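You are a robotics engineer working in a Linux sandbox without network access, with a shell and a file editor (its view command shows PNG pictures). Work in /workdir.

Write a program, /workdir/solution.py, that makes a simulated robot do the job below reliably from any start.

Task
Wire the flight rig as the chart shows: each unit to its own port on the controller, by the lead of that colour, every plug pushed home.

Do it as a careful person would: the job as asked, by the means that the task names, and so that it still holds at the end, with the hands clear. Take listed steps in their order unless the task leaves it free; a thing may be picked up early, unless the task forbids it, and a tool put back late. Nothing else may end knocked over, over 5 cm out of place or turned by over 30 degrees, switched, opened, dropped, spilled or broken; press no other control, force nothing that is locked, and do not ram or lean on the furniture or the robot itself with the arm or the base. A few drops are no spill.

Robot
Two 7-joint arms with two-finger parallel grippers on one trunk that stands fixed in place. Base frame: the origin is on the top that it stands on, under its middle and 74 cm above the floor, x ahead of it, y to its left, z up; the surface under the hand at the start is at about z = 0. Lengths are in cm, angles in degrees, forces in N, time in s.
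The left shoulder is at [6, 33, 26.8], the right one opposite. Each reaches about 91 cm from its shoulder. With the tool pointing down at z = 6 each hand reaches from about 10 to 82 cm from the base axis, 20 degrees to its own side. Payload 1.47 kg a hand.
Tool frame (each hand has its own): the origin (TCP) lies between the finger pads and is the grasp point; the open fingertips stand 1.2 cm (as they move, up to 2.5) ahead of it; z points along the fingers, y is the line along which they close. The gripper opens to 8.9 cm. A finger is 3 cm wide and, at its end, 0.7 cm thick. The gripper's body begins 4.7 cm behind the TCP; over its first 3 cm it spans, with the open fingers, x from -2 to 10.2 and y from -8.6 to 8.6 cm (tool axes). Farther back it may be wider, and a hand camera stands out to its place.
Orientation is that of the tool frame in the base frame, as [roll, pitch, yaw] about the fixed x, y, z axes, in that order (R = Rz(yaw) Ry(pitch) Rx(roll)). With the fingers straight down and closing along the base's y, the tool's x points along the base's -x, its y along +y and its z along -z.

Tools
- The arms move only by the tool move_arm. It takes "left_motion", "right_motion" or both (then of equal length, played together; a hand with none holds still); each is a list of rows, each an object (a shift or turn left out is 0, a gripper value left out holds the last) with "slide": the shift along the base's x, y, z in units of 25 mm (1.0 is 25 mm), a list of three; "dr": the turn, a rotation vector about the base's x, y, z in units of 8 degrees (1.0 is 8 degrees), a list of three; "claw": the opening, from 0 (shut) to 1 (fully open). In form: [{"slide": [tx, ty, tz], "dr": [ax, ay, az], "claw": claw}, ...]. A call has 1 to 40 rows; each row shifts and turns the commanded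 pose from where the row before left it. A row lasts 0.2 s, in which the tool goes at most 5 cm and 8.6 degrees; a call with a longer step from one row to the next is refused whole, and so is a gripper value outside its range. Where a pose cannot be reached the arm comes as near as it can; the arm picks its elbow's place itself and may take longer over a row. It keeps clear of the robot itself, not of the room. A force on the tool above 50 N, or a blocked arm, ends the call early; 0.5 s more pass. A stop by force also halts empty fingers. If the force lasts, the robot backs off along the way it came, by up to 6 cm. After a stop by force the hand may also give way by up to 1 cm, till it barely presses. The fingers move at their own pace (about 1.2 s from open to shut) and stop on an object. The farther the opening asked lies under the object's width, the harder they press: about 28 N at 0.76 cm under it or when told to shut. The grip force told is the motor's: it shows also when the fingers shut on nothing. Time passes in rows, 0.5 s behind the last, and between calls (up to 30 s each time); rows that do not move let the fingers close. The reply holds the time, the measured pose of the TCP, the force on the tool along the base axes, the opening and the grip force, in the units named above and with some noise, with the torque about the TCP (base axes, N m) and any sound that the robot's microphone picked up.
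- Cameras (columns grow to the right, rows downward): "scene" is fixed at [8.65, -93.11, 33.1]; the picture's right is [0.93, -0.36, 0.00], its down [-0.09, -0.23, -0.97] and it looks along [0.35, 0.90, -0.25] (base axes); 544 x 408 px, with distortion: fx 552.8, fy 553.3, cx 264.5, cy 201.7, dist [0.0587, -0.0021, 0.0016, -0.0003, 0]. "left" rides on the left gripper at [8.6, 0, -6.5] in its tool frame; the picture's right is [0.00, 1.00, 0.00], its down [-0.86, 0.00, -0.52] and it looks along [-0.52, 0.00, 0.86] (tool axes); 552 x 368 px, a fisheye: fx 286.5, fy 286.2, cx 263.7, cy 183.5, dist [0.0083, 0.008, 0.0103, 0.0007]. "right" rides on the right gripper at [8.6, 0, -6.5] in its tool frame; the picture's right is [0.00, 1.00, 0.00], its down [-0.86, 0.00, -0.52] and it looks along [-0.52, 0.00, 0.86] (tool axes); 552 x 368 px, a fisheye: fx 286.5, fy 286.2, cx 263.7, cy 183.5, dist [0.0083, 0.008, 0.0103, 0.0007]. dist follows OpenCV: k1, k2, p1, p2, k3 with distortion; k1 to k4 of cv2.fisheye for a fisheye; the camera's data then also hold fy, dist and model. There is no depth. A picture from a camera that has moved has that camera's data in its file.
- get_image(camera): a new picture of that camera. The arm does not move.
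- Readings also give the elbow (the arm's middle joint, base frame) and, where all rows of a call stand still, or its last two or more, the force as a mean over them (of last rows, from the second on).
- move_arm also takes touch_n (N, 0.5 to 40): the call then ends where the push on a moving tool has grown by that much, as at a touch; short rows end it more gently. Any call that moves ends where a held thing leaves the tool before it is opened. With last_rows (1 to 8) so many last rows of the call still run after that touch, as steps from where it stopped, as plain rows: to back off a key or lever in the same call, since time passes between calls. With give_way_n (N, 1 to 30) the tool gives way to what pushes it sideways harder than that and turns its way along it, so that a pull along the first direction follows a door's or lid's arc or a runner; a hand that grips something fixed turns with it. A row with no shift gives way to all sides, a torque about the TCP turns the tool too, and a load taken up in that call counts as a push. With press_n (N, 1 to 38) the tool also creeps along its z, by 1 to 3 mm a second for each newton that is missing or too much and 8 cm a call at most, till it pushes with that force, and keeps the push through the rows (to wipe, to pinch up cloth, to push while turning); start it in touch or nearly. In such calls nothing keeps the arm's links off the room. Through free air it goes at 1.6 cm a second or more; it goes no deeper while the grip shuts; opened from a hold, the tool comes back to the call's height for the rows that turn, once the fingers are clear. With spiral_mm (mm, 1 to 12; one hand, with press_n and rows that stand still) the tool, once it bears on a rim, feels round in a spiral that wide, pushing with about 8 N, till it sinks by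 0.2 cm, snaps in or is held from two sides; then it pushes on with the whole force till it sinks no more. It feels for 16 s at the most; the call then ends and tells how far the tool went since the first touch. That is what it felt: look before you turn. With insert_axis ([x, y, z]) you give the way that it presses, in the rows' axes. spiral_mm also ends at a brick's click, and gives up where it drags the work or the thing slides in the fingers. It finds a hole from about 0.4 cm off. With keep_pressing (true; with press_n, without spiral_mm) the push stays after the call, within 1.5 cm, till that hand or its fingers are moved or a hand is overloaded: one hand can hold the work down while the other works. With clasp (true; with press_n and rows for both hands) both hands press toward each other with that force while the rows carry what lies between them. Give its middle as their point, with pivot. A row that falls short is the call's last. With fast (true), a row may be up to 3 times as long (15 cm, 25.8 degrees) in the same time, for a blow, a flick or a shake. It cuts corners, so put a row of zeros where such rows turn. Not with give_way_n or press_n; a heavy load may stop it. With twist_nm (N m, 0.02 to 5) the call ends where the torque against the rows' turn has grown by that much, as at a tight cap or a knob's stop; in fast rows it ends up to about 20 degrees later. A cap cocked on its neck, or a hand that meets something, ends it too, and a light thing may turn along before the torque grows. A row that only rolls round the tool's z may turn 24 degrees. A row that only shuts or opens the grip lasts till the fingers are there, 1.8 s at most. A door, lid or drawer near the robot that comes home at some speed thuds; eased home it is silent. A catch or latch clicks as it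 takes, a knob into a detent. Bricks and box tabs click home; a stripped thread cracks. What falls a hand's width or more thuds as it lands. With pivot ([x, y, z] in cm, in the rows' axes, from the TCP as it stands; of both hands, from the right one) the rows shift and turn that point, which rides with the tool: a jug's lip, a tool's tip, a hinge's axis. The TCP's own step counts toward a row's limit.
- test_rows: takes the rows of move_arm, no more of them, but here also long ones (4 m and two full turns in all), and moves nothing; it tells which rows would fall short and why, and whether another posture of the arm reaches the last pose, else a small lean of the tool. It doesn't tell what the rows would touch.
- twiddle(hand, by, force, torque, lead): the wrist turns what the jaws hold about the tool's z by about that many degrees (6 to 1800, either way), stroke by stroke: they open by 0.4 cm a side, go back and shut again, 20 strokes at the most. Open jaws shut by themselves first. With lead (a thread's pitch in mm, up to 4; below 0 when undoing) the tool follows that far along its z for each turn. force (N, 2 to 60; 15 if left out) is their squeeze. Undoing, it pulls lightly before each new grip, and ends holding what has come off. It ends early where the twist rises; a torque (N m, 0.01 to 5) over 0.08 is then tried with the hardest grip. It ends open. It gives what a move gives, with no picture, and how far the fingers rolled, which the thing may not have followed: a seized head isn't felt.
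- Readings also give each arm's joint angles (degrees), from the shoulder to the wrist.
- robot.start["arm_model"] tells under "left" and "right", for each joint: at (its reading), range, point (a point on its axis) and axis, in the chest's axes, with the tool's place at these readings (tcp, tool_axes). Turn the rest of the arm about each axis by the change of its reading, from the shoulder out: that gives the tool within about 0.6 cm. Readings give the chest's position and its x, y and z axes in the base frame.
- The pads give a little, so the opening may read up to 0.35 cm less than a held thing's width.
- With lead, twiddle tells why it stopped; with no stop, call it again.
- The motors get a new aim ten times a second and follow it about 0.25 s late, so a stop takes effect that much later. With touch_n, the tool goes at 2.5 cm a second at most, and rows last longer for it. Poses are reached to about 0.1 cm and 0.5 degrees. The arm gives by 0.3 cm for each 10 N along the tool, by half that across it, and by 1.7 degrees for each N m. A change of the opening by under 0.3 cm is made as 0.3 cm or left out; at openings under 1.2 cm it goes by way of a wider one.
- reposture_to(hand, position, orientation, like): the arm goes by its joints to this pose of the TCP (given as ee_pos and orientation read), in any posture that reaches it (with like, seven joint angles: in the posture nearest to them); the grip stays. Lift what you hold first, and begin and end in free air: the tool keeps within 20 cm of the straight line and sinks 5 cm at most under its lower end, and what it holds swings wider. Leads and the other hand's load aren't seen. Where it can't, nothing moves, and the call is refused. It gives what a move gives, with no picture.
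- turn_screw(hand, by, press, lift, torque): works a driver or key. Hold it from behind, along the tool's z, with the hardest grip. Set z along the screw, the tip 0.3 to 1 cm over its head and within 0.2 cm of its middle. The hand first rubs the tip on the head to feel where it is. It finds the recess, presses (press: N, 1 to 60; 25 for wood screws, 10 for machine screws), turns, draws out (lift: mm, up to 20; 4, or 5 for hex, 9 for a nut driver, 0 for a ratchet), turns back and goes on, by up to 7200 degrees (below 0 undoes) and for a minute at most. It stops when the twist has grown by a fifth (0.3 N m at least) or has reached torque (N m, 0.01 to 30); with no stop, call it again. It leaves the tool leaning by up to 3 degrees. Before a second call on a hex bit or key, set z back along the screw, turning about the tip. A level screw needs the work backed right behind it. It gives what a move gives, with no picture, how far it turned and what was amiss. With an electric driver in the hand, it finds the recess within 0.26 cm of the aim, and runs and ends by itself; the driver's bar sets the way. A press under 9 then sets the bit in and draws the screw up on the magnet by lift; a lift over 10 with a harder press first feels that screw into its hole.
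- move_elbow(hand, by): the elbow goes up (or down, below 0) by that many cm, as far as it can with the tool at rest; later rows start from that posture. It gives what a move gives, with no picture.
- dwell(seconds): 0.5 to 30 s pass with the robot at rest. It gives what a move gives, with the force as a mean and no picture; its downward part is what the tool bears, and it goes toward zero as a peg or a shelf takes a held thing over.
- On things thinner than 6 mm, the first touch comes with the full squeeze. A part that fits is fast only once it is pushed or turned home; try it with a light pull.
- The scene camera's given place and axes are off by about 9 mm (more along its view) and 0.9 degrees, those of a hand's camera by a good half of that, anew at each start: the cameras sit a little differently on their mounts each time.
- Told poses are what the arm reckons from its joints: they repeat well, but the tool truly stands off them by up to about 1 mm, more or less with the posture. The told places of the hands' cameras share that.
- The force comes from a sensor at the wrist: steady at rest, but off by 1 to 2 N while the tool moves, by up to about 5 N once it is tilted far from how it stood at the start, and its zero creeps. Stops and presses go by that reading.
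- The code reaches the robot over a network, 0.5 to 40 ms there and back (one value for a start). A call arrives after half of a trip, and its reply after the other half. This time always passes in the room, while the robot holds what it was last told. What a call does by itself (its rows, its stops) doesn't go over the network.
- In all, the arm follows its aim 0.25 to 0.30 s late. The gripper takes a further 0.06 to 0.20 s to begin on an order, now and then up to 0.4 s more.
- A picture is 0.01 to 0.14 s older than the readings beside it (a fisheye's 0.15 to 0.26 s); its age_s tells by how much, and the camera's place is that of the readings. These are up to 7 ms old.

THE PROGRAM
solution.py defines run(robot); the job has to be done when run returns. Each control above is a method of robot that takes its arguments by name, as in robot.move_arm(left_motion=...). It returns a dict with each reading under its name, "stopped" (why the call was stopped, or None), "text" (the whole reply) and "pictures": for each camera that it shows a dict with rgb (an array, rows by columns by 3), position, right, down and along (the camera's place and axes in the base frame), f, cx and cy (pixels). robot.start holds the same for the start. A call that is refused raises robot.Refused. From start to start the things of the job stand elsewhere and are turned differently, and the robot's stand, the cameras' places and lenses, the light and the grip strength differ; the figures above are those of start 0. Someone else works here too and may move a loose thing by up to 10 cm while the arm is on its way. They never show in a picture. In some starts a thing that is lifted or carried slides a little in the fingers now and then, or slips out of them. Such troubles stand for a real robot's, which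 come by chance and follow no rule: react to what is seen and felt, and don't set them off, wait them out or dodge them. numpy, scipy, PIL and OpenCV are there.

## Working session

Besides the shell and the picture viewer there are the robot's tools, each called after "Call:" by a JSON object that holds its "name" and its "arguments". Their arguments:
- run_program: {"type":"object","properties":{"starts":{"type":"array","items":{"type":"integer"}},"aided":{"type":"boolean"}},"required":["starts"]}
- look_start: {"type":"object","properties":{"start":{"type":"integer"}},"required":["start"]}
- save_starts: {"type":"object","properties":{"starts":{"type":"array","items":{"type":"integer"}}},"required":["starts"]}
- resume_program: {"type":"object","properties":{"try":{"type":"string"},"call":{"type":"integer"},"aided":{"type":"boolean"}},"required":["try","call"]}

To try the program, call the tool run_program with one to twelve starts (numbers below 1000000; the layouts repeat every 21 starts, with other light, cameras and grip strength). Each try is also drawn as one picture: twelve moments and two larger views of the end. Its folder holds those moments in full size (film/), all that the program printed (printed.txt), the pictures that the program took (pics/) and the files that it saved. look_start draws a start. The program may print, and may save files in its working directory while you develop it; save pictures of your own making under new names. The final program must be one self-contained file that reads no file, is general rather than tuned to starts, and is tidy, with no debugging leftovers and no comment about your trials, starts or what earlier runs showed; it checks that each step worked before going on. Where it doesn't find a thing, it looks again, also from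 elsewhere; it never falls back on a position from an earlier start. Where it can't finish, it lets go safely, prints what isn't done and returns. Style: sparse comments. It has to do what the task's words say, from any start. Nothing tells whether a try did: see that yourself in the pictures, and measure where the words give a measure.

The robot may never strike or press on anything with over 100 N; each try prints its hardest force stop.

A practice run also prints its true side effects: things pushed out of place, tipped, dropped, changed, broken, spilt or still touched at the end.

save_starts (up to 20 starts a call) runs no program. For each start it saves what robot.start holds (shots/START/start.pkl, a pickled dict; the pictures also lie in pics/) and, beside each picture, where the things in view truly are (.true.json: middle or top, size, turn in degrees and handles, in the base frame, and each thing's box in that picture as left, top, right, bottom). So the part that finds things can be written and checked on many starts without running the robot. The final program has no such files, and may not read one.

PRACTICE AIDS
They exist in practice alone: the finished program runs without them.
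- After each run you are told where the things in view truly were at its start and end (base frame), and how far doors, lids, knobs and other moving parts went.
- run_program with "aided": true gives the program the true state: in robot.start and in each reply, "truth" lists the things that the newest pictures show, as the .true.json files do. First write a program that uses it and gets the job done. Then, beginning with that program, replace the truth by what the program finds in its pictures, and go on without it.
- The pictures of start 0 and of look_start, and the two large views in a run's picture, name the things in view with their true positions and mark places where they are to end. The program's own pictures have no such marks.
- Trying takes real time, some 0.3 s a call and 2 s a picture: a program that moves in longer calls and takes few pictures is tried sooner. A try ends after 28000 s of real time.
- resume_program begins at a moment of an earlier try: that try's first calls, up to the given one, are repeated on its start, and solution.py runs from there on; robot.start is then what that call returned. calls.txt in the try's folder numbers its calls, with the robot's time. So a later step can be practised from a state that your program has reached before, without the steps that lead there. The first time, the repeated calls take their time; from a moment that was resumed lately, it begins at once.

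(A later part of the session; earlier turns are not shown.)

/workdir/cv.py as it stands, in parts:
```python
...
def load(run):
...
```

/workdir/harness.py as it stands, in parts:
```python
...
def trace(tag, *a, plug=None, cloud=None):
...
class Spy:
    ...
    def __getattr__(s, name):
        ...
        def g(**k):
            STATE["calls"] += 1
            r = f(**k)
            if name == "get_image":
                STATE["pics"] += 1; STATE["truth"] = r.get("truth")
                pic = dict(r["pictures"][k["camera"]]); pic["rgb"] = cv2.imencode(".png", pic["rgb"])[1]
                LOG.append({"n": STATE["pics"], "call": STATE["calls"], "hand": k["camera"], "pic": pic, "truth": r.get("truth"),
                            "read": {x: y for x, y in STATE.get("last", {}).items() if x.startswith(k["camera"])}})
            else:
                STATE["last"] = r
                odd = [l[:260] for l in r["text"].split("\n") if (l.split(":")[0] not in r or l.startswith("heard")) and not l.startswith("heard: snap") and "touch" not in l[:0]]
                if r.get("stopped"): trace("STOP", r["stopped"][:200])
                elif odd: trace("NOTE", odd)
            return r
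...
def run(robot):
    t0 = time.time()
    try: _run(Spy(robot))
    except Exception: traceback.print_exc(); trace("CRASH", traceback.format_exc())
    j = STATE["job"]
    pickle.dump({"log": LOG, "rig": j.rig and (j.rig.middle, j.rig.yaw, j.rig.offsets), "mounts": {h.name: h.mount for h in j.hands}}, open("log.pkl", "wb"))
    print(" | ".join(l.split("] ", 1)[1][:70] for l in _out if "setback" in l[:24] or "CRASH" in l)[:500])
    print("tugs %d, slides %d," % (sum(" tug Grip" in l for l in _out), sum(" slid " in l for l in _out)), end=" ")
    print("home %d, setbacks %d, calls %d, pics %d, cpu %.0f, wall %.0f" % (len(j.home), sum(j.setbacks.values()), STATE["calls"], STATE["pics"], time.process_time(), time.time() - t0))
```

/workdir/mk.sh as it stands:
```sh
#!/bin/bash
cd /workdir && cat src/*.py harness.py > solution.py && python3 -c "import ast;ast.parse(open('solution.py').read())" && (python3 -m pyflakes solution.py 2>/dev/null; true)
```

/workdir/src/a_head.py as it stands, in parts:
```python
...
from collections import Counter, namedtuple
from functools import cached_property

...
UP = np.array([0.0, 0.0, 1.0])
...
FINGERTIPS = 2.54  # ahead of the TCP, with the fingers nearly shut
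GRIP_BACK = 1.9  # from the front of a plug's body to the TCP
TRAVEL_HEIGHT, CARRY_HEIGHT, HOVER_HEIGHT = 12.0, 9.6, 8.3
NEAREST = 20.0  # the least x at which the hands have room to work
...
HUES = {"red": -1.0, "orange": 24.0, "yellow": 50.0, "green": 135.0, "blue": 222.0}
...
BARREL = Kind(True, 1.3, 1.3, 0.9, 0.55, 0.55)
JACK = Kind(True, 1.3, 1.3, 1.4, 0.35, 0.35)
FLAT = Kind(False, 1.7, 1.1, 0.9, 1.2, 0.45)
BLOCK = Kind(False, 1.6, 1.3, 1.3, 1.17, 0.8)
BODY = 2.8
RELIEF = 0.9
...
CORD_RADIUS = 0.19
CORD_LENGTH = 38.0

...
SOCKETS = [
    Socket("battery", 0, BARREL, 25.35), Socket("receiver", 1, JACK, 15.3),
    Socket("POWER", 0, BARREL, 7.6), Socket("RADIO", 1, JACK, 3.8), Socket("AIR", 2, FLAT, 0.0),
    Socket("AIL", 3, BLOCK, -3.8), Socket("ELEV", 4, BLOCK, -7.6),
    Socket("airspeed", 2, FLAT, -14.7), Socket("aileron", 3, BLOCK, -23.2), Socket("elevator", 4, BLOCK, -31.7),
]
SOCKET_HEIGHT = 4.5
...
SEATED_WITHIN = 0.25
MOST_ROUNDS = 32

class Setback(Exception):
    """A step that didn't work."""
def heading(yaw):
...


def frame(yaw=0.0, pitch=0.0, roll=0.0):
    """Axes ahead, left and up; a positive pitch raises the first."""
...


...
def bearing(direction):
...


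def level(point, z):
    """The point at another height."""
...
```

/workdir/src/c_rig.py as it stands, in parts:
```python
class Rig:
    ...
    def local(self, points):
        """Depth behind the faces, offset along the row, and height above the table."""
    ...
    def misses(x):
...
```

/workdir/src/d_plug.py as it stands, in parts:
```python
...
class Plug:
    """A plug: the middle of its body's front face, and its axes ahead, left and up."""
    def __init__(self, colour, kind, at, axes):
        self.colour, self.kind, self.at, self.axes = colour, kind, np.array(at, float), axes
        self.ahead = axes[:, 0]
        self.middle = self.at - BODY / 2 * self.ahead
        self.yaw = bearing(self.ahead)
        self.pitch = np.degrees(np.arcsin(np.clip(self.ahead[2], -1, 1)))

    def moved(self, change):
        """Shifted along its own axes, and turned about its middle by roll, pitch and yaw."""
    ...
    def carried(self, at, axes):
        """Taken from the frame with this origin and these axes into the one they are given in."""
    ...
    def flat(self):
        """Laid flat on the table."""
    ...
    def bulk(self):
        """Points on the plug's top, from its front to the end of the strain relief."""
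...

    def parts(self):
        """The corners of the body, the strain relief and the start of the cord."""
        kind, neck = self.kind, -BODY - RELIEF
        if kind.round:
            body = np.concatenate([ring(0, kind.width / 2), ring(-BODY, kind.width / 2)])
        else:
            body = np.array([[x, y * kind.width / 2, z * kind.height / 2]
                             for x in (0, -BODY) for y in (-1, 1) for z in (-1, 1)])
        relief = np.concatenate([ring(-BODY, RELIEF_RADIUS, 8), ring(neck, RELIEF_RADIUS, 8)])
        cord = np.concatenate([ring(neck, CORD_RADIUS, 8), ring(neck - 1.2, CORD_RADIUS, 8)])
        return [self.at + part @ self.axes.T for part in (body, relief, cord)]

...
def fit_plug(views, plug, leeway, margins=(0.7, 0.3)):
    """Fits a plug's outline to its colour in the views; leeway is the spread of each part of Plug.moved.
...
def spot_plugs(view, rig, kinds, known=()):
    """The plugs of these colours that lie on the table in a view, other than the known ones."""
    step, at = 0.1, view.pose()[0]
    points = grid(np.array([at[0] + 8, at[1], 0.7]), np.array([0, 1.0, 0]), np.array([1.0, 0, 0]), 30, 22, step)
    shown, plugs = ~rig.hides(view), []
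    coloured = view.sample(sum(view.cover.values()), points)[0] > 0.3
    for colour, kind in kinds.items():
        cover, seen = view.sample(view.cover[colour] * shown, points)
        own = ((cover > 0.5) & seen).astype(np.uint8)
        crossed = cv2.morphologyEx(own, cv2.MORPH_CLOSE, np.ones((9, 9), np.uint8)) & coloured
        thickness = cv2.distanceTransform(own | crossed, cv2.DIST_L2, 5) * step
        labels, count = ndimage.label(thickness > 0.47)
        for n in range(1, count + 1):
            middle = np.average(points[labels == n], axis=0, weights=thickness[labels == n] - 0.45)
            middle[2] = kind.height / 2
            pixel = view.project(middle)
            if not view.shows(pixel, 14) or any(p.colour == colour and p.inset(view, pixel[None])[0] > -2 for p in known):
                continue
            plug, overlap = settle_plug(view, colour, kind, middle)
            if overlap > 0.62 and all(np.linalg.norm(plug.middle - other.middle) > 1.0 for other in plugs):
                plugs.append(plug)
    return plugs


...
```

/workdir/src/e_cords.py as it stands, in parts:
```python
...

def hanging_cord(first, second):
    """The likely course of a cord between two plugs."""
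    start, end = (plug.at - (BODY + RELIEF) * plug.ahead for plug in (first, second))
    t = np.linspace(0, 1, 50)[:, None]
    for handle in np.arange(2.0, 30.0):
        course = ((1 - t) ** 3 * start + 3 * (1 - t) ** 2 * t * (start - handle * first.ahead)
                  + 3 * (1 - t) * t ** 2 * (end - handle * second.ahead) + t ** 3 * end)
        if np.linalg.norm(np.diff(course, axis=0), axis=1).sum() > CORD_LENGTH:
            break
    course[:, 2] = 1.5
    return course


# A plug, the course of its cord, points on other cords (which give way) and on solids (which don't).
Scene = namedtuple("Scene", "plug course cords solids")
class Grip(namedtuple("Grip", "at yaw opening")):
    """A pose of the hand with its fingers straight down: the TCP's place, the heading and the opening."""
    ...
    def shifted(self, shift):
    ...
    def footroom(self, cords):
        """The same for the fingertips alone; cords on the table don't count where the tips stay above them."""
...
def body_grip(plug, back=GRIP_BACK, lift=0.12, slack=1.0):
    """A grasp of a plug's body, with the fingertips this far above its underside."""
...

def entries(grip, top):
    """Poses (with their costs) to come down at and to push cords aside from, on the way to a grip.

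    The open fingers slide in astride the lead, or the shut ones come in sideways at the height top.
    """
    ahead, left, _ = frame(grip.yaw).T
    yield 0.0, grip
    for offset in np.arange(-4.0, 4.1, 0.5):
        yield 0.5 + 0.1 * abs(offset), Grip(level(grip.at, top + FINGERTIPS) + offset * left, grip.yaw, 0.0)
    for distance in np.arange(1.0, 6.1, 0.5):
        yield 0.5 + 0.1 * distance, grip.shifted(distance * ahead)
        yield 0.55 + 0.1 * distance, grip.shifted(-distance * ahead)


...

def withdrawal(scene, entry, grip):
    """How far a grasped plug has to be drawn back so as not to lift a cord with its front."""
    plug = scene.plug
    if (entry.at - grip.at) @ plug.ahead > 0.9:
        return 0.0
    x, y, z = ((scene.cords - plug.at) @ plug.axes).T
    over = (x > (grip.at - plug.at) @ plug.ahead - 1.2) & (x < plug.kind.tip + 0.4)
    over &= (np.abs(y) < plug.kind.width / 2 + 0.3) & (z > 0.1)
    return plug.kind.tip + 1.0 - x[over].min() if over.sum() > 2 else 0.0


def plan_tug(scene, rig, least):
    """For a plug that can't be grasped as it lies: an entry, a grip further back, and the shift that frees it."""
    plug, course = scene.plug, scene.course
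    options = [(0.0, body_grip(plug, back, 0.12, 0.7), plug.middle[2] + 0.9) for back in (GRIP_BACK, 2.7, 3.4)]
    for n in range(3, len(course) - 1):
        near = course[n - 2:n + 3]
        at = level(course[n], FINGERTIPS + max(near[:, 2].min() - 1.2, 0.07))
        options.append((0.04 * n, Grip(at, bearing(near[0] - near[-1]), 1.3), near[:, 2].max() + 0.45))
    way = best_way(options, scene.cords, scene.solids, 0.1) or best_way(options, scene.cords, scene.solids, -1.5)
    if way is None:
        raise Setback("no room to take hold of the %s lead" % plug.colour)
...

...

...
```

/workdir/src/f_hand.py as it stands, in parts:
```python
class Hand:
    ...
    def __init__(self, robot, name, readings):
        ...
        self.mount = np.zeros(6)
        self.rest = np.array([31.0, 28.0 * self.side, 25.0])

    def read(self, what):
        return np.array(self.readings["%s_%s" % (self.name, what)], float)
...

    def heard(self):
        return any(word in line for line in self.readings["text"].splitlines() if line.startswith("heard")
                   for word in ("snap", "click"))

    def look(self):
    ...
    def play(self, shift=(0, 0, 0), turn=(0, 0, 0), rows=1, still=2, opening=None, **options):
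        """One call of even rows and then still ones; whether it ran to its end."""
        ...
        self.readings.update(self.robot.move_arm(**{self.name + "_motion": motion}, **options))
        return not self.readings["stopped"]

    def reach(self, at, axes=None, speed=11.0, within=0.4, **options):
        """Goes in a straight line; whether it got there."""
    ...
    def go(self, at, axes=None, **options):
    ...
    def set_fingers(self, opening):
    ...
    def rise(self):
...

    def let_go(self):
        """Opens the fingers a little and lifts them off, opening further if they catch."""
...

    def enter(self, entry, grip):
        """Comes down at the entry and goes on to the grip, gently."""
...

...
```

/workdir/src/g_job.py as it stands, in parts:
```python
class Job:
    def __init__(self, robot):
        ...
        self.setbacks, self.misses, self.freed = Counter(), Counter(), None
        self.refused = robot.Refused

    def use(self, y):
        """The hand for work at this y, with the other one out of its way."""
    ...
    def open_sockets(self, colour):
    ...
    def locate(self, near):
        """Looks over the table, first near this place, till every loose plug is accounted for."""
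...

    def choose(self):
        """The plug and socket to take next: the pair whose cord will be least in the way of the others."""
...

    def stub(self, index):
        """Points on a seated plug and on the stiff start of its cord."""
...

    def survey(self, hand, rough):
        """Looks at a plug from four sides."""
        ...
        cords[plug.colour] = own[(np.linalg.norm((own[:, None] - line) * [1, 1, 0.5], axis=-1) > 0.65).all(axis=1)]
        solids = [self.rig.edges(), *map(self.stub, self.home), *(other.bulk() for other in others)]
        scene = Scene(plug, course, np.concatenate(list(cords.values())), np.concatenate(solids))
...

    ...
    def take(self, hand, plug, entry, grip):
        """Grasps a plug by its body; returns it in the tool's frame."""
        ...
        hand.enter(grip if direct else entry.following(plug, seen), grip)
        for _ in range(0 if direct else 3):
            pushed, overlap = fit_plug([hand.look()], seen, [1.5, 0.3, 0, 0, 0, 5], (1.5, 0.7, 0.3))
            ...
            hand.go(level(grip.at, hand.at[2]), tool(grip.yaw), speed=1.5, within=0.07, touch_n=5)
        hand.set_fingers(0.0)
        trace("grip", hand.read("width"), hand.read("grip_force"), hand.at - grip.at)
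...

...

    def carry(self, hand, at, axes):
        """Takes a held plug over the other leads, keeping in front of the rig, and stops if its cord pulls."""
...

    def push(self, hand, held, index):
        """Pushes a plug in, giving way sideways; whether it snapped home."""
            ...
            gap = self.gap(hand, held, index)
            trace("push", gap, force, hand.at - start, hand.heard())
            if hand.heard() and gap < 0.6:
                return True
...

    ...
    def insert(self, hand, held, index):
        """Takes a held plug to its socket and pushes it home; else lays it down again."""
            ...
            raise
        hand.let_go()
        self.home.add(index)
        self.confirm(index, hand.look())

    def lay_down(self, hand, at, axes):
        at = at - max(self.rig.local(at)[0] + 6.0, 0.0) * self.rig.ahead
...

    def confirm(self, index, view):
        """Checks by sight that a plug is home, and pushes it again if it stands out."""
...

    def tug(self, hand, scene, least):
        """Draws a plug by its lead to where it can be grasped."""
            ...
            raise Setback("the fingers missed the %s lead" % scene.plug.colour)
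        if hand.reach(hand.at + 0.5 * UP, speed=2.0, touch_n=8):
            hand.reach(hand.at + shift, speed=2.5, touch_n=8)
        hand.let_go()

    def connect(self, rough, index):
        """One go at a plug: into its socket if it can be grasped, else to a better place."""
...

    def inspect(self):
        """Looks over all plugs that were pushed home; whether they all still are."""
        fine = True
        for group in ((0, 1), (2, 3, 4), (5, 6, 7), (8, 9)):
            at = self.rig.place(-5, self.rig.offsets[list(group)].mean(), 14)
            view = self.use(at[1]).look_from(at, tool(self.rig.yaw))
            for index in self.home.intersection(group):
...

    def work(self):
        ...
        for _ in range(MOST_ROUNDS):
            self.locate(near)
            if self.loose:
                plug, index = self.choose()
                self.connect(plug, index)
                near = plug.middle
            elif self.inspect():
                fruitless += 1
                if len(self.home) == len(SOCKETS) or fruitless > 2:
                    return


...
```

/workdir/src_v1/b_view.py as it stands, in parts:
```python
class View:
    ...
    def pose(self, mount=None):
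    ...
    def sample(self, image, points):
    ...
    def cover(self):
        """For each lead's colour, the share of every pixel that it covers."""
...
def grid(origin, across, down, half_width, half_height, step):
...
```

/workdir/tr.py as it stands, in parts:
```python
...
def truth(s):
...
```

Call:
{"name": "resume_program", "arguments": {"try": "013_start5", "call": 260}}

```text
start 5: the program ran to its end; ended at 413 s after 19 calls; force stops 0; side effects: none; picture: runs/014_start5/film.png
truly, at the start (base frame, cm): red rig lead middle [30.6, 44.6, 0.2]; red plug middle [43.3, 47.2, 0.7], turned -104.0 degrees; red plug middle [40.7, 36.5, 0.7], turned -104.0 degrees; yellow rig lead middle [26.8, 15.6, 0.3]; yellow plug middle [39.7, 18.5, 0.7], turned -102.0 degrees; yellow plug middle [37.3, 7.7, 0.7], turned -102.0 degrees; blue rig lead middle [22.1, 12.0, 0.2]; blue plug middle [30.6, 2.3, 0.6], turned -114.0 degrees; blue plug middle [35.0, 12.3, 0.6], turned -113.0 degrees; green rig lead middle [25.7, -13.4, 0.4]; green plug middle [38.0, -15.0, 0.7], turned -68.0 degrees; green plug middle [35.9, -4.4, 0.7], turned -68.0 degrees; orange rig lead middle [25.8, -23.8, 0.2]; orange plug middle [35.4, -32.8, 0.7], turned -109.0 degrees; orange plug middle [38.8, -22.3, 0.7], turned -109.0 degrees; wiring chart middle [65.3, -1.9, 13.3], turned -89.0 degrees
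truly, at the end (base frame, cm): red rig lead middle [33.2, 31.1, 1.4]; red plug middle [43.1, 46.6, 0.7], turned -50.0 degrees; red plug middle [42.6, 18.8, 4.5], turned -90.0 degrees; yellow rig lead middle [31.2, 21.0, 2.1]; yellow plug middle [42.9, 26.5, 4.5], turned -90.0 degrees; yellow plug middle [42.9, 15.0, 4.5], turned -90.0 degrees; blue rig lead middle [22.1, 12.0, 0.2]; blue plug middle [30.6, 2.3, 0.6], turned -114.0 degrees; blue plug middle [35.0, 12.3, 0.6], turned -113.0 degrees; green rig lead middle [28.4, -11.9, 1.3]; green plug middle [42.8, -12.0, 4.5], turned -90.0 degrees; green plug middle [35.9, -4.3, 0.7], turned -72.0 degrees; orange rig lead middle [25.8, -23.8, 0.2]; orange plug middle [35.4, -32.8, 0.7], turned -109.0 degrees; orange plug middle [38.8, -22.3, 0.7], turned -109.0 degrees; wiring chart middle [65.3, -1.9, 13.3], turned -89.0 degrees
start [42.08, -12.03, 6.46] [179.8, 0.1, -180.0] [-0.1, 0.6, 0.0] [-0.08, 0.01, -0.01] 2.52 
up [42.42, -12.06, 6.9] [179.8, 0.8, 180.0] [-3.5, 0.0, -1.7] [-0.08, 0.07, -0.07] 2.52 
up [42.42, -12.06, 7.03] [179.8, 0.7, 180.0] [-4.2, 0.2, -2.9] [-0.03, 0.13, -0.08] 2.52 
up [42.43, -12.02, 7.23] [179.8, 0.7, 180.0] [-4.1, 0.4, -3.3] [-0.05, 0.16, -0.08] 2.52 
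up [42.44, -12.04, 7.58] [179.8, 0.7, 180.0] [-4.3, 0.0, -3.2] [-0.03, 0.17, -0.08] 2.52 
up [42.42, -12.06, 7.81] [179.8, 0.7, 180.0] [-4.1, 0.5, -3.3] [-0.04, 0.17, -0.07] 2.49 
up [42.44, -12.08, 8.04] [179.8, 0.7, 180.0] [-4.2, 0.2, -2.9] [-0.02, 0.14, -0.06] 2.52 
up [42.43, -12.1, 8.34] [179.8, 0.7, 180.0] [-4.2, 0.1, -3.1] [-0.01, 0.14, -0.06] 2.52 
up [42.43, -12.09, 8.55] [179.8, 0.7, 180.0] [-4.2, 0.2, -3.1] [-0.02, 0.16, -0.06] 2.49 
up [42.43, -12.1, 8.81] [179.8, 0.7, 180.0] [-4.4, 0.5, -2.8] [-0.08, 0.2, -0.07] 2.52 
up [42.44, -12.12, 8.98] [179.8, 0.7, 180.0] [-4.6, 0.5, -3.8] [-0.06, 0.16, -0.06] 2.52 
up [42.43, -12.13, 9.22] [179.8, 0.6, 180.0] [-4.8, 0.3, -4.2] [-0.01, 0.13, -0.08] 2.49 
up [42.63, -12.1, 9.68] [179.8, 1.2, -179.9] [0.0, 0.5, 0.2] [-0.06, 0.03, -0.01] 2.49 
up [42.63, -12.07, 10.0] [179.8, 1.2, -179.9] [-0.4, 0.4, 0.0] [-0.05, -0.04, -0.01] 2.52 
up [42.64, -12.1, 10.17] [179.8, 1.2, -179.9] [-0.1, 0.6, 0.0] [-0.09, 0.0, -0.02] 2.52 
back [42.42, -12.09, 10.2] [179.8, 1.2, -180.0] [-0.4, 0.5, 0.0] [-0.07, -0.04, -0.01] 2.52 
back [42.15, -12.09, 10.16] [179.8, 1.2, -180.0] [-0.3, 0.6, 0.2] [-0.09, -0.01, -0.01] 2.52 
back [41.85, -12.07, 10.25] [179.8, 1.2, -180.0] [-0.5, 0.5, 0.2] [-0.07, -0.05, -0.01] 2.52
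```

```bash
cd /workdir && cp -r src src_v2 && python3 - <<'E'
def sub(path,*pairs):
    s=open(path).read()
    for a,b in pairs:
        assert s.count(a)==1,(path,a,s.count(a))
        s=s.replace(a,b)
    open(path,'w').write(s)
def cut(path,a,b,new):
    s=open(path).read(); i=s.index(a); j=s.index(b,i) if b else len(s)
    open(path,'w').write(s[:i]+new+s[j:])
sub('src/a_head.py',('from functools import cached_property','from functools import cached_property, lru_cache'),
    ('12.0, 9.6, 8.3','12.0, 8.8, 8.3'),('CORD_LENGTH = 38.0','CORD_LENGTH = 38.5'),('MOST_ROUNDS = 32','MOST_ROUNDS = 45'))
sub('src/d_plug.py',('''    def parts(self):''','''    def stub(self):
        """The same with the stiff start of the cord."""
        return np.concatenate([self.bulk(), self.at - np.outer(BODY + RELIEF + np.arange(0.5, 2.1, 0.5), self.ahead)])

    def parts(self):'''),
('''        self.pitch = np.degrees(np.arcsin(np.clip(self.ahead[2], -1, 1)))
''','''        self.pitch = np.degrees(np.arcsin(np.clip(self.ahead[2], -1, 1)))
        self.snared = False
'''),
('''                plugs.append(plug)
    return plugs
''','''                plug.snared = snared(view, plug)
                plugs.append(plug)
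    return plugs


def snared(view, plug):
    """Whether its own cord seems to lie across a plug."""
    left = plug.axes[:, 1]
    strips = [grid(plug.middle + 0.3 * plug.ahead + side * (plug.kind.width / 2 + 0.9) * left, plug.ahead, left, 2.3, 0.3, 0.1)
              for side in (-1, 1)]
    return all(view.sample(view.cover[plug.colour], strip)[0].mean() > 0.04 for strip in strips)
'''))
cut('src/e_cords.py','def hanging_cord','# A plug, the course','')
cut('src/e_cords.py','def entries(','def withdrawal','''def entries(grip, top, slides=()):
    """Poses (with their costs) to come down at and to push cords aside from, on the way to a grip.

    The shut fingers come in sideways at the height top, or the open ones slide in astride the plug.
    """
    ahead, left, _ = frame(grip.yaw).T
    yield 0.0, grip
    for offset in np.arange(-2.5, 2.6, 0.5):
        yield 0.5 + 0.2 * abs(offset), Grip(level(grip.at, top + FINGERTIPS) + offset * left, grip.yaw, 0.0)
    for sense in slides:
        for distance in np.arange(1.0, 3.1, 0.5):
            yield 0.5 + 0.2 * distance, grip.shifted(sense * distance * ahead)


def best_entry(grip, top, cords, solids, slides=(), least_room=0.1):
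    """The safest way to a grip and its cost; None where every way lacks room."""
    ways = []
    for cost, entry in entries(grip, top, slides):
        room = entry.footroom(cords)
        if not entry.opening:
            room = min(room, grip.footroom(cords[cords[:, 2] < top + 0.1]))
        if room > least_room:
            clearance = min(pose.clearance(solids) for pose in (grip, entry))
            if clearance > 0.1:
                ways.append((cost - 2 * min(room, clearance, 0.5), entry))
    return min(ways, key=lambda way: way[0], default=None)


def plan_grasp(scene):
    """The entry and the grip for a hold that is firm enough to push the plug home, or None."""
    plug = scene.plug
    top = plug.middle[2] + plug.kind.height / 2 + 0.15 + BODY / 2 * abs(plug.ahead[2])
    astray = scene.course[np.abs((scene.course - plug.at) @ frame(plug.yaw)[:, 1]) > 0.6]
    cords = np.concatenate([scene.cords, astray])
    # A cord low before or behind the body would catch on it and take it along.
    x, y, z = ((scene.cords - plug.middle) @ plug.axes).T
    low = (np.abs(y) < plug.kind.width / 2) & (z < plug.kind.height / 2 + 0.4)
    slides = [sense for sense in (1, -1) if not (low & (sense * x > BODY / 2) & (sense * x < 5.5)).any()]
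    ways = []
    for cost, back in ((0, 0), (0.1, 0.4), (0.2, -0.2), (0.35, 0.8)):
        for more, lift in ((0, 0.12), (0.5 if plug.kind.round else 0.3, 0.43)):
            for extra, slack in ((0, 1.0), (0.15, 0.65)):
                grip = body_grip(plug, GRIP_BACK + back, lift, slack)
                way = best_entry(grip, top, cords, scene.solids, slides)
                if way:
                    ways.append((cost + more + extra + way[0], way[1], grip))
    return min(ways, key=lambda way: way[0])[1:] if ways else None


''')
cut('src/e_cords.py','def plan_tug',None,'''def holds_on_lead(scene):
    """Grips for a tug, from the plug's body back along its cord: how far back, the grip and the top of what it takes."""
    plug, course = scene.plug, scene.course
    for back in (GRIP_BACK, 2.7, 3.4):
        yield 0.0, body_grip(plug, back, 0.12, 0.7), plug.middle[2] + 0.9
    for n in range(3, len(course) - 1):
        near = course[n - 2:n + 3]
        at = level(course[n], FINGERTIPS + max(near[:, 2].min() - 1.2, 0.07))
        yield 0.5 * n, Grip(at, bearing(near[0] - near[-1]), 1.3), near[:, 2].max() + 0.45


def plan_tug(scene, rig, least):
    """For a plug that can't be grasped as it lies: an entry, a grip further back, and the shift that frees it."""
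    plug, plans = scene.plug.flat(), []
    for back, grip, top in holds_on_lead(scene):
        way = best_entry(grip, top, scene.cords, scene.solids, least_room=-0.6)
        if way is None:
            continue
        taut = heading(bearing(grip.at - plug.at))
        for angle in range(-60, 61, 15):
            pull, swept = -heading(grip.yaw + angle), 0.0
            for distance in np.arange(1.0, least + 7.5):
                passing = Grip(grip.at + distance * pull + 0.5 * UP, grip.yaw, 0.4)
                swept += np.clip(-3 * passing.footroom(scene.cords), 0, 1)
                if passing.clearance(scene.solids) < 0.1 or swept > 3.5 or passing.at[0] < NEAREST - 3:
                    break
                shift = distance * (pull + min(back / 6, 1) * ((pull @ taut) * taut - pull))
                end = body_grip(plug, lift=0.43).shifted(shift)
                cost = (way[0] + 0.05 * back + 0.6 * swept + 0.08 * distance + 0.01 * abs(angle)
                        + 0.7 * max(least - np.linalg.norm(shift), 0) + 0.5 * max(NEAREST - passing.at[0], 0)
                        - min(end.footroom(scene.cords), 1.5) - 2 * min(end.clearance(scene.solids), 0.8))
                plans.append((cost, way[1], grip, distance * pull))
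    if not plans:
        raise Setback("no room to take hold of the %s lead" % plug.colour)
    return min(plans, key=lambda plan: plan[0])[1:]


def plan_spot(scene, rig, hazard, wanted):
    """A clear place to lay a plug down, at about the wanted shift; hazard rates a plug that lies there."""
    plug = scene.plug.flat()

    def cost(shift):
        spot = plug.carried(shift, np.eye(3))
        grip = body_grip(spot)
        return (2 * hazard(spot) - min(grip.footroom(scene.cords), 1.0) - 2 * min(grip.clearance(scene.solids), 1.0)
                + 0.1 * np.linalg.norm(shift - wanted) + max(NEAREST + 3 - grip.at[0], 0) + max(rig.local(spot.at)[0] + 5, 0))

    shifts = [np.array([x, y, 0]) for x in np.arange(-12, 9.1, 1.5) for y in np.arange(-9, 9.1, 1.5)]
    return plug.carried(min(shifts, key=cost), np.eye(3))
''')
open('src/e_order.py','w').write('''

# A loose plug, the number of its socket, the plug as it will sit there, and the lead's other plug if that is loose.
Move = namedtuple("Move", "plug index goal mate")


@lru_cache(maxsize=256)
def hanging_cord(first, second):
    """The likely course of a cord between two plugs."""
    start, end = (plug.at - (BODY + RELIEF) * plug.ahead for plug in (first, second))
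    t = np.linspace(0, 1, 60)[:, None]
    for handle in np.arange(2.0, 30.0):
        course = ((1 - t) ** 3 * start + 3 * (1 - t) ** 2 * t * (start - handle * first.ahead)
                  + 3 * (1 - t) * t ** 2 * (end - handle * second.ahead) + t ** 3 * end)
        run = np.cumsum(np.linalg.norm(np.diff(course[:, :2], axis=0, prepend=course[:1, :2]), axis=1))
        if run[-1] > CORD_LENGTH:
            break
    borne = np.cos(np.pi / 2 * np.minimum([run, run[-1] - run], 14) / 14) ** 2
    course[:, 2] = [start[2], end[2]] @ borne
    return course


@lru_cache(maxsize=4096)
def hindrance(plug, lead):
    """How much a lead, given by its plugs, is likely to hinder a grasp; 1 stands for a cord that lies on the plug."""
    seated = [end for end in lead if end.at[2] > SOCKET_HEIGHT - 1]
    if any(body_grip(plug).clearance(end.stub()) < 0.4 for end in seated):
        return 3.0
    if len(lead) < 2 or lead[0].colour == plug.colour:
        return 0.0
    cord = hanging_cord(*lead)
    x, y, _ = ((cord - plug.middle) @ frame(plug.yaw)).T
    near = np.clip(1.25 - np.hypot(np.maximum(np.abs(x) - 0.8, 0), y) / 2.8, 0, 1)
    return (near * np.interp(cord[:, 2], [1.8, 2.6], [1, 0.35])).max() * (1.0 if seated else 0.3)


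def crosses(plug, goal, mate, margin=0.0):
    """Whether a plug would pass its mate, which puts a loop into the cord."""
    return mate is not None and np.sign(plug.at[1] - mate.at[1]) * (goal.at[1] - mate.at[1]) < margin


class Outlook:
    """The moves that are left, and how they will get in each other's way."""

    def __init__(self, moves, seated):
        self.moves, self.seated = moves, seated

    def trouble(self, plug, done):
        ends = self.seated + [move.goal if n in done else move.plug for n, move in enumerate(self.moves)]
        return sum(hindrance(plug, tuple(end for end in ends if end.colour == colour)) for colour in HUES)

    def order(self, reluctance):
        """The least troublesome order of the moves; reluctance is what each costs more as the first."""
        @lru_cache(maxsize=None)
        def rest(done):
            gone, options = [self.moves[n].plug for n in done], []
            for n, move in enumerate(self.moves):
                if n not in done:
                    cost, order = rest(done | {n})
                    cost += self.trouble(move.plug, done) + (0.0 if done else reluctance[n])
                    if move.mate is not None and move.mate not in gone:
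                        cost += 2.0 * crosses(move.plug, move.goal, move.mate)
                        cost += 0.04 * [self.moves[m].plug for m in order].index(move.mate)
                    elif move.mate is None:
                        cost += 0.04 * len(done)
                    options.append((cost, (n, *order)))
            return min(options, default=(0.0, ()))

        return rest(frozenset())[1]

    def endangered(self, order):
        """The later moves whose plugs the first one would bury."""
        return [n for turn, n in enumerate(order) if turn and self.trouble(self.moves[n].plug, ()) + 0.6
                < min(self.trouble(self.moves[n].plug, order[:1]), self.trouble(self.moves[n].plug, order[:turn]))]

    def hazard(self, order, n):
        """Rates other places for the plug of a move."""
        move, turn = self.moves[n], order.index(n)
        return lambda spot: (self.trouble(spot, order[:turn]) + 0.5 * self.trouble(spot, order[:1] if turn else ())
                             + crosses(move.plug, spot, move.mate, 5.0))
''')
sub('src/f_hand.py',('''    def heard(self):
        return any(word in line for line in self.readings["text"].splitlines() if line.startswith("heard")
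                   for word in ("snap", "click"))
''','''    def heard(self, *sounds):
        return any(sound in line for line in self.readings["text"].splitlines() if line.startswith("heard")
                   for sound in sounds)
'''),
('''        return not self.readings["stopped"]
''','''        self.heard_pop |= self.heard("pop")
        return not self.readings["stopped"]
'''),
('''        self.rest = np.array([31.0, 28.0 * self.side, 25.0])
''','''        self.rest = np.array([31.0, 28.0 * self.side, 25.0])
        self.heard_pop = False
'''))
cut('src/f_hand.py','    def let_go','    def enter','''    def let_go(self, back=0.0):
        """Opens the fingers a little, backs off by so much and lifts them, opening further if they catch."""
        for room in (0.9, 1.0, 1.5):
            self.set_fingers(self.read("width") + room)
            if back:
                self.play(back * self.axes[:, 0], rows=2)
            if self.at[2] > HOVER_HEIGHT or self.reach(level(self.at, HOVER_HEIGHT + 0.7), speed=2.5, touch_n=5):
                break
            back = 0.5
        self.rise()

''')
g='src/g_job.py'
cut(g,'    def choose','    def survey','''    def moves(self):
        moves = []
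        for colour in self.colours:
            sockets = self.open_sockets(colour)
            plugs = sorted((p for p in self.loose if p.colour == colour), key=lambda p: -p.middle @ self.rig.left)
            if len(plugs) == 1:
                sockets = [min(sockets, key=lambda i: np.linalg.norm(self.rig.sockets[i] - plugs[0].at))]
            for plug, index in zip(plugs, sockets):
                moves.append(Move(plug, index, self.seated(index), next((p for p in plugs if p is not plug), None)))
        return moves

    def choose(self):
        """The next move; where its plug is only to be laid aside, also the rating of places and the wanted shift."""
        moves = self.moves()
        outlook = Outlook(moves, [self.seated(index) for index in self.home])
        order = outlook.order([0.5 * self.setbacks[move.index] - 2.5 * (move.index == self.freed) for move in moves])
        trace("order", [SOCKETS[moves[n].index].name for n in order],
              np.array([outlook.trouble(moves[n].plug, order[:k]) for k, n in enumerate(order)]))
        snaring = [n for n, move in enumerate(moves) if move.mate is not None and move.mate.snared]
        for candidates, wanted in ((snaring, -12 * self.rig.ahead), (outlook.endangered(order), np.zeros(3))):
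            for n in candidates:
                if moves[n].index not in self.laid_aside:
                    self.laid_aside.add(moves[n].index)
                    return moves[n], (outlook.hazard(order, n), wanted)
        return moves[order[0]], None

''')
sub(g,('*map(self.stub, self.home), ','*(self.seated(i).stub() for i in self.home), '),
('''        self.refused = robot.Refused''','''        self.laid_aside = set()
        self.refused = robot.Refused'''),
('trace("push", gap, force, hand.at - start, hand.heard())\n            if hand.heard() and','trace("push", gap, force, hand.at - start, hand.heard("snap"))\n            if hand.heard("snap", "click") and'),
('''        hand.let_go()
        self.home.add(index)''','''        hand.let_go(back=1.0)
        self.home.add(index)'''),
('''            hand.let_go()
            return False''','''            hand.let_go(back=1.0)
            return False'''),
('''        if hand.reach(hand.at + 0.5 * UP, speed=2.0, touch_n=8):
            hand.reach(hand.at + shift, speed=2.5, touch_n=8)''','''        if hand.reach(hand.at + 0.5 * UP, speed=2.0, touch_n=5):
            hand.reach(hand.at + shift, speed=2.5, touch_n=3)'''))
cut(g,'        for _ in range(0 if direct','        hand.set_fingers(0.0)','''        if not direct:
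            pushed, overlap = fit_plug([hand.look()], seen, [1.5, 0.3, 0, 0, 0, 5], (1.5, 0.7, 0.3))
            trace("slid", pushed.middle - seen.middle, pushed.yaw - seen.yaw, overlap, plug=pushed)
            if overlap < 0.55 or np.linalg.norm(pushed.middle - seen.middle) > 0.7:
                hand.reach(level(entry.at, hand.at[2]), speed=2.0, touch_n=4)
                raise Setback("the %s plug was pushed away" % plug.colour)
            seen = pushed
''')
cut(g,'    def carry(','    def push(','''    def carry(self, hand, at, axes, height=CARRY_HEIGHT):
        """Takes a held plug over the other leads, keeping in front of the rig, and stops if its cord pulls."""
        depth, offset, _ = self.rig.local(hand.at)
        stops = [(level(hand.at, height), None)]
        if depth > -4.0:
            stops.append((self.rig.place(-5.0, offset, height), None))
        for place, turned in stops + [(level(at, height), axes)]:
            hand.go(place, turned, speed=2.5, within=1.0, touch_n=6)
        hand.go(at, axes, speed=2.5, within=0.3, touch_n=5)

''')
cut(g,'    def lay_down','    def confirm','''    def lay_down(self, hand, at, axes, height=CARRY_HEIGHT):
        at = at - max(self.rig.local(at)[0] + 6.0, 0.0) * self.rig.ahead
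        try:
            self.carry(hand, at + 0.2 * UP, axes, height)
        except Setback:
            hand.reach(level(hand.at, at[2] + 0.2), speed=2.5, touch_n=4)

''')
cut(g,'    def connect','    def inspect','''    def attempt(self, move, aside):
        """One go at a plug: into its socket, to a safer place, or out from under what hinders the grasp."""
        index = move.index
        hand = self.use(move.plug.middle[1] + (0.0 if aside else self.rig.sockets[index][1]))
        self.freed = None
        try:
            scene = self.survey(hand, move.plug)
            plug = scene.plug
            way = None if self.misses[index] > 1 or abs(plug.pitch) > 15 else plan_grasp(scene)
            trace("plan", SOCKETS[index].name, *(way or [None]), way and withdrawal(scene, *way), "ASIDE" if aside else "")
            if way is None:
                if not aside:
                    self.misses[index] = 0
                    self.setbacks[index] += 1
                    self.tug(hand, scene, min(2.0 + self.setbacks[index], 6.0))
                    self.freed = index
                return
            self.misses[index] += not aside
            spot = plan_spot(scene, self.rig, *aside) if aside else None
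            held = self.take(hand, plug, *way)
            back = withdrawal(scene, *way)
            if back:
                hand.reach(hand.at - back * heading(plug.yaw) + 0.1 * UP, speed=2.0, touch_n=3)
            if aside:
                trace("aside", spot.at - plug.at)
                axes = spot.axes @ held.axes.T
                self.lay_down(hand, spot.at - axes @ held.at, axes, CARRY_HEIGHT + 0.4 * np.linalg.norm(aside[1]))
                hand.let_go()
            else:
                self.insert(hand, held, index)
        except (Setback, self.refused) as setback:
            trace("setback", setback)
            self.setbacks[index] += 1
            hand.let_go()
        finally:
            self.loose = [plug for plug in self.loose if plug.colour != move.plug.colour]

''')
sub(g,('''        fine = True
        for group''','''        fine = True
        for hand in self.hands:
            hand.heard_pop = False
        for group'''),
('''            self.locate(near)
            if self.loose:
                plug, index = self.choose()
                self.connect(plug, index)
                near = plug.middle
''','''            if any(hand.heard_pop for hand in self.hands):
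                self.inspect()
            self.locate(near)
            if self.loose:
                move, aside = self.choose()
                self.attempt(move, aside)
                near = move.plug.middle
'''),
('''                    return


def run''','''                    return
        self.inspect()


def run'''))
sub('harness.py',('''print("tugs %d, slides %d," % (sum(" tug Grip" in l for l in _out), ''','''print("asides %d, pops %d, tugs %d, slides %d," % (sum("] aside" in l for l in _out), sum("heard: pop" in l for l in _out), sum(" tug Grip" in l for l in _out), '''),
('l.split("] ", 1)[1][:70] for','l.split("] ", 1)[1][8:60] for'),('in l)[:500])','in l)[:330])'),
('''                if r.get("stopped"): trace("STOP", r["stopped"][:200])
                elif odd''','''                if r.get("stopped"): trace("STOP", r["stopped"][:90], *[(np.array(r[h + "_ee_pos"]), r[h + "_contact_force"]) for h in ("left", "right") if h + "_motion" in k])
                if odd and not r.get("stopped") or "heard: pop" in r["text"]'''))
E
./mk.sh; cat > t13.py <<'E'
from dev import *
from tr import truth
KINDS=dict(red=BARREL,yellow=JACK,blue=FLAT,green=BLOCK,orange=BLOCK)
for s in range(21):
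    j=Job.__new__(Job); j.colours=list(KINDS); j.kinds=KINDS; j.home=set(); j.rig=Rig([44,1.15,4.5],0); j.loose=[]
    for t in truth(s):
        if t['name'].endswith('plug'):
            c=t['name'].split()[0]; k=KINDS[c]; A=frame(t['yaw']+90); j.loose.append(Plug(c,k,np.array(t['centre'])-A[:,0]*(k.tip-(3.7+k.tip)/2),A))
    m=j.moves(); o=Outlook(m,[]); t=time.time(); order=o.order([0]*10)
    print(s,len(m),'%.1fs'%(time.time()-t),' '.join(SOCKETS[m[n].index].name[:4]+(':%.1f'%x if (x:=o.trouble(m[n].plug,order[:k]))>0.15 else '') for k,n in enumerate(order)))
E
python3 t13.py; cat > t14.py <<'E'
from cv import *
for run in sorted(glob.glob('runs/013_*'))+['runs/012_start1']:
    D=load(run.split('/')[1]); out=[]
    for n in range(19 if '012' in run else 20,27):
        out+=[(n,p.colour,p.middle[:2].round()) for p in spot_plugs(D['views'][n],D['R'],KINDS) if p.snared]
    print(run,out)
E
python3 t14.py
```

```text
0 10 0.1s batt AIR RADI POWE rece aile AIL airs ELEV elev
1 10 0.1s airs elev ELEV AIL aile:1.8 AIR rece RADI POWE batt
2 10 0.1s AIL aile airs AIR RADI batt POWE rece ELEV elev
3 10 0.1s AIL aile airs AIR rece RADI POWE batt ELEV elev
4 10 0.1s RADI rece batt POWE AIR airs AIL aile ELEV elev
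5 10 0.1s AIL elev ELEV aile rece airs RADI AIR POWE batt
6 10 0.1s batt POWE rece RADI aile:0.3 AIR airs AIL:1.0 ELEV elev
7 10 0.1s RADI batt POWE rece AIL:0.3 AIR airs ELEV aile elev
8 10 0.1s airs AIR batt POWE rece RADI AIL:1.0 ELEV aile elev
9 10 0.1s aile AIL AIR airs:0.4 RADI:0.8 rece POWE batt ELEV elev
10 10 0.1s aile airs AIL:0.2 AIR rece RADI POWE batt ELEV elev
11 10 0.1s rece RADI POWE batt AIL:0.2 aile:0.3 AIR:0.4 airs ELEV elev
12 10 0.1s aile elev ELEV:0.6 airs AIL AIR RADI rece POWE batt
13 10 0.1s batt rece POWE RADI:0.2 AIR airs AIL aile ELEV elev
14 10 0.1s AIL:0.2 airs AIR rece RADI:1.0 batt POWE:0.6 ELEV aile elev
15 10 0.1s POWE batt AIL airs RADI AIR rece ELEV aile elev
16 10 0.1s airs ELEV aile:0.2 AIR RADI:1.0 rece POWE batt AIL:0.4 elev
17 10 0.1s batt POWE rece RADI AIR AIL airs aile ELEV elev
18 10 0.1s RADI aile AIL airs:0.3 AIR rece POWE batt ELEV elev
19 10 0.1s airs AIR batt RADI POWE rece AIL:3.0 aile ELEV elev
20 10 0.1s aile AIL airs AIR rece RADI POWE batt ELEV elev
runs/013_start1 [(20, 'blue', array([42.,  4.])), (21, 'blue', array([42.,  4.])), (22, 'blue', array([42.,  4.])), (23, 'blue', array([42.,  4.])), (24, 'blue', array([42.,  4.])), (25, 'blue', array([42.,  4.])), (25, 'orange', array([ 39., -20.])), (26, 'blue', array([42.,  4.]))]
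runs/013_start11 [(21, 'green', array([ 31., -15.])), (24, 'yellow', array([33., 20.])), (24, 'orange', array([ 35., -32.])), (26, 'orange', array([ 32., -42.]))]
runs/013_start3 [(20, 'blue', array([36.,  6.])), (23, 'green', array([33., -2.])), (25, 'yellow', array([34., 22.])), (25, 'blue', array([39., 16.])), (25, 'orange', array([ 35., -31.])), (26, 'blue', array([39., 16.]))]
runs/013_start5 [(21, 'green', array([36., -5.])), (25, 'red', array([41., 37.]))]
runs/013_start8 [(20, 'blue', array([40.,  6.])), (24, 'green', array([ 32., -23.])), (24, 'orange', array([ 40., -25.]))]
runs/013_start9 [(24, 'blue', array([35., -5.])), (25, 'green', array([ 31., -22.]))]
runs/012_start1 [(19, 'blue', array([42.,  4.])), (20, 'blue', array([42.,  4.])), (21, 'blue', array([42.,  4.])), (22, 'red', array([41., 37.])), (22, 'blue', array([42.,  4.])), (23, 'blue', array([42.,  4.])), (24, 'blue', array([41.,  4.])), (25, 'blue', array([41.,  4.])), (26, 'blue', array([41.,  4.]))]
```

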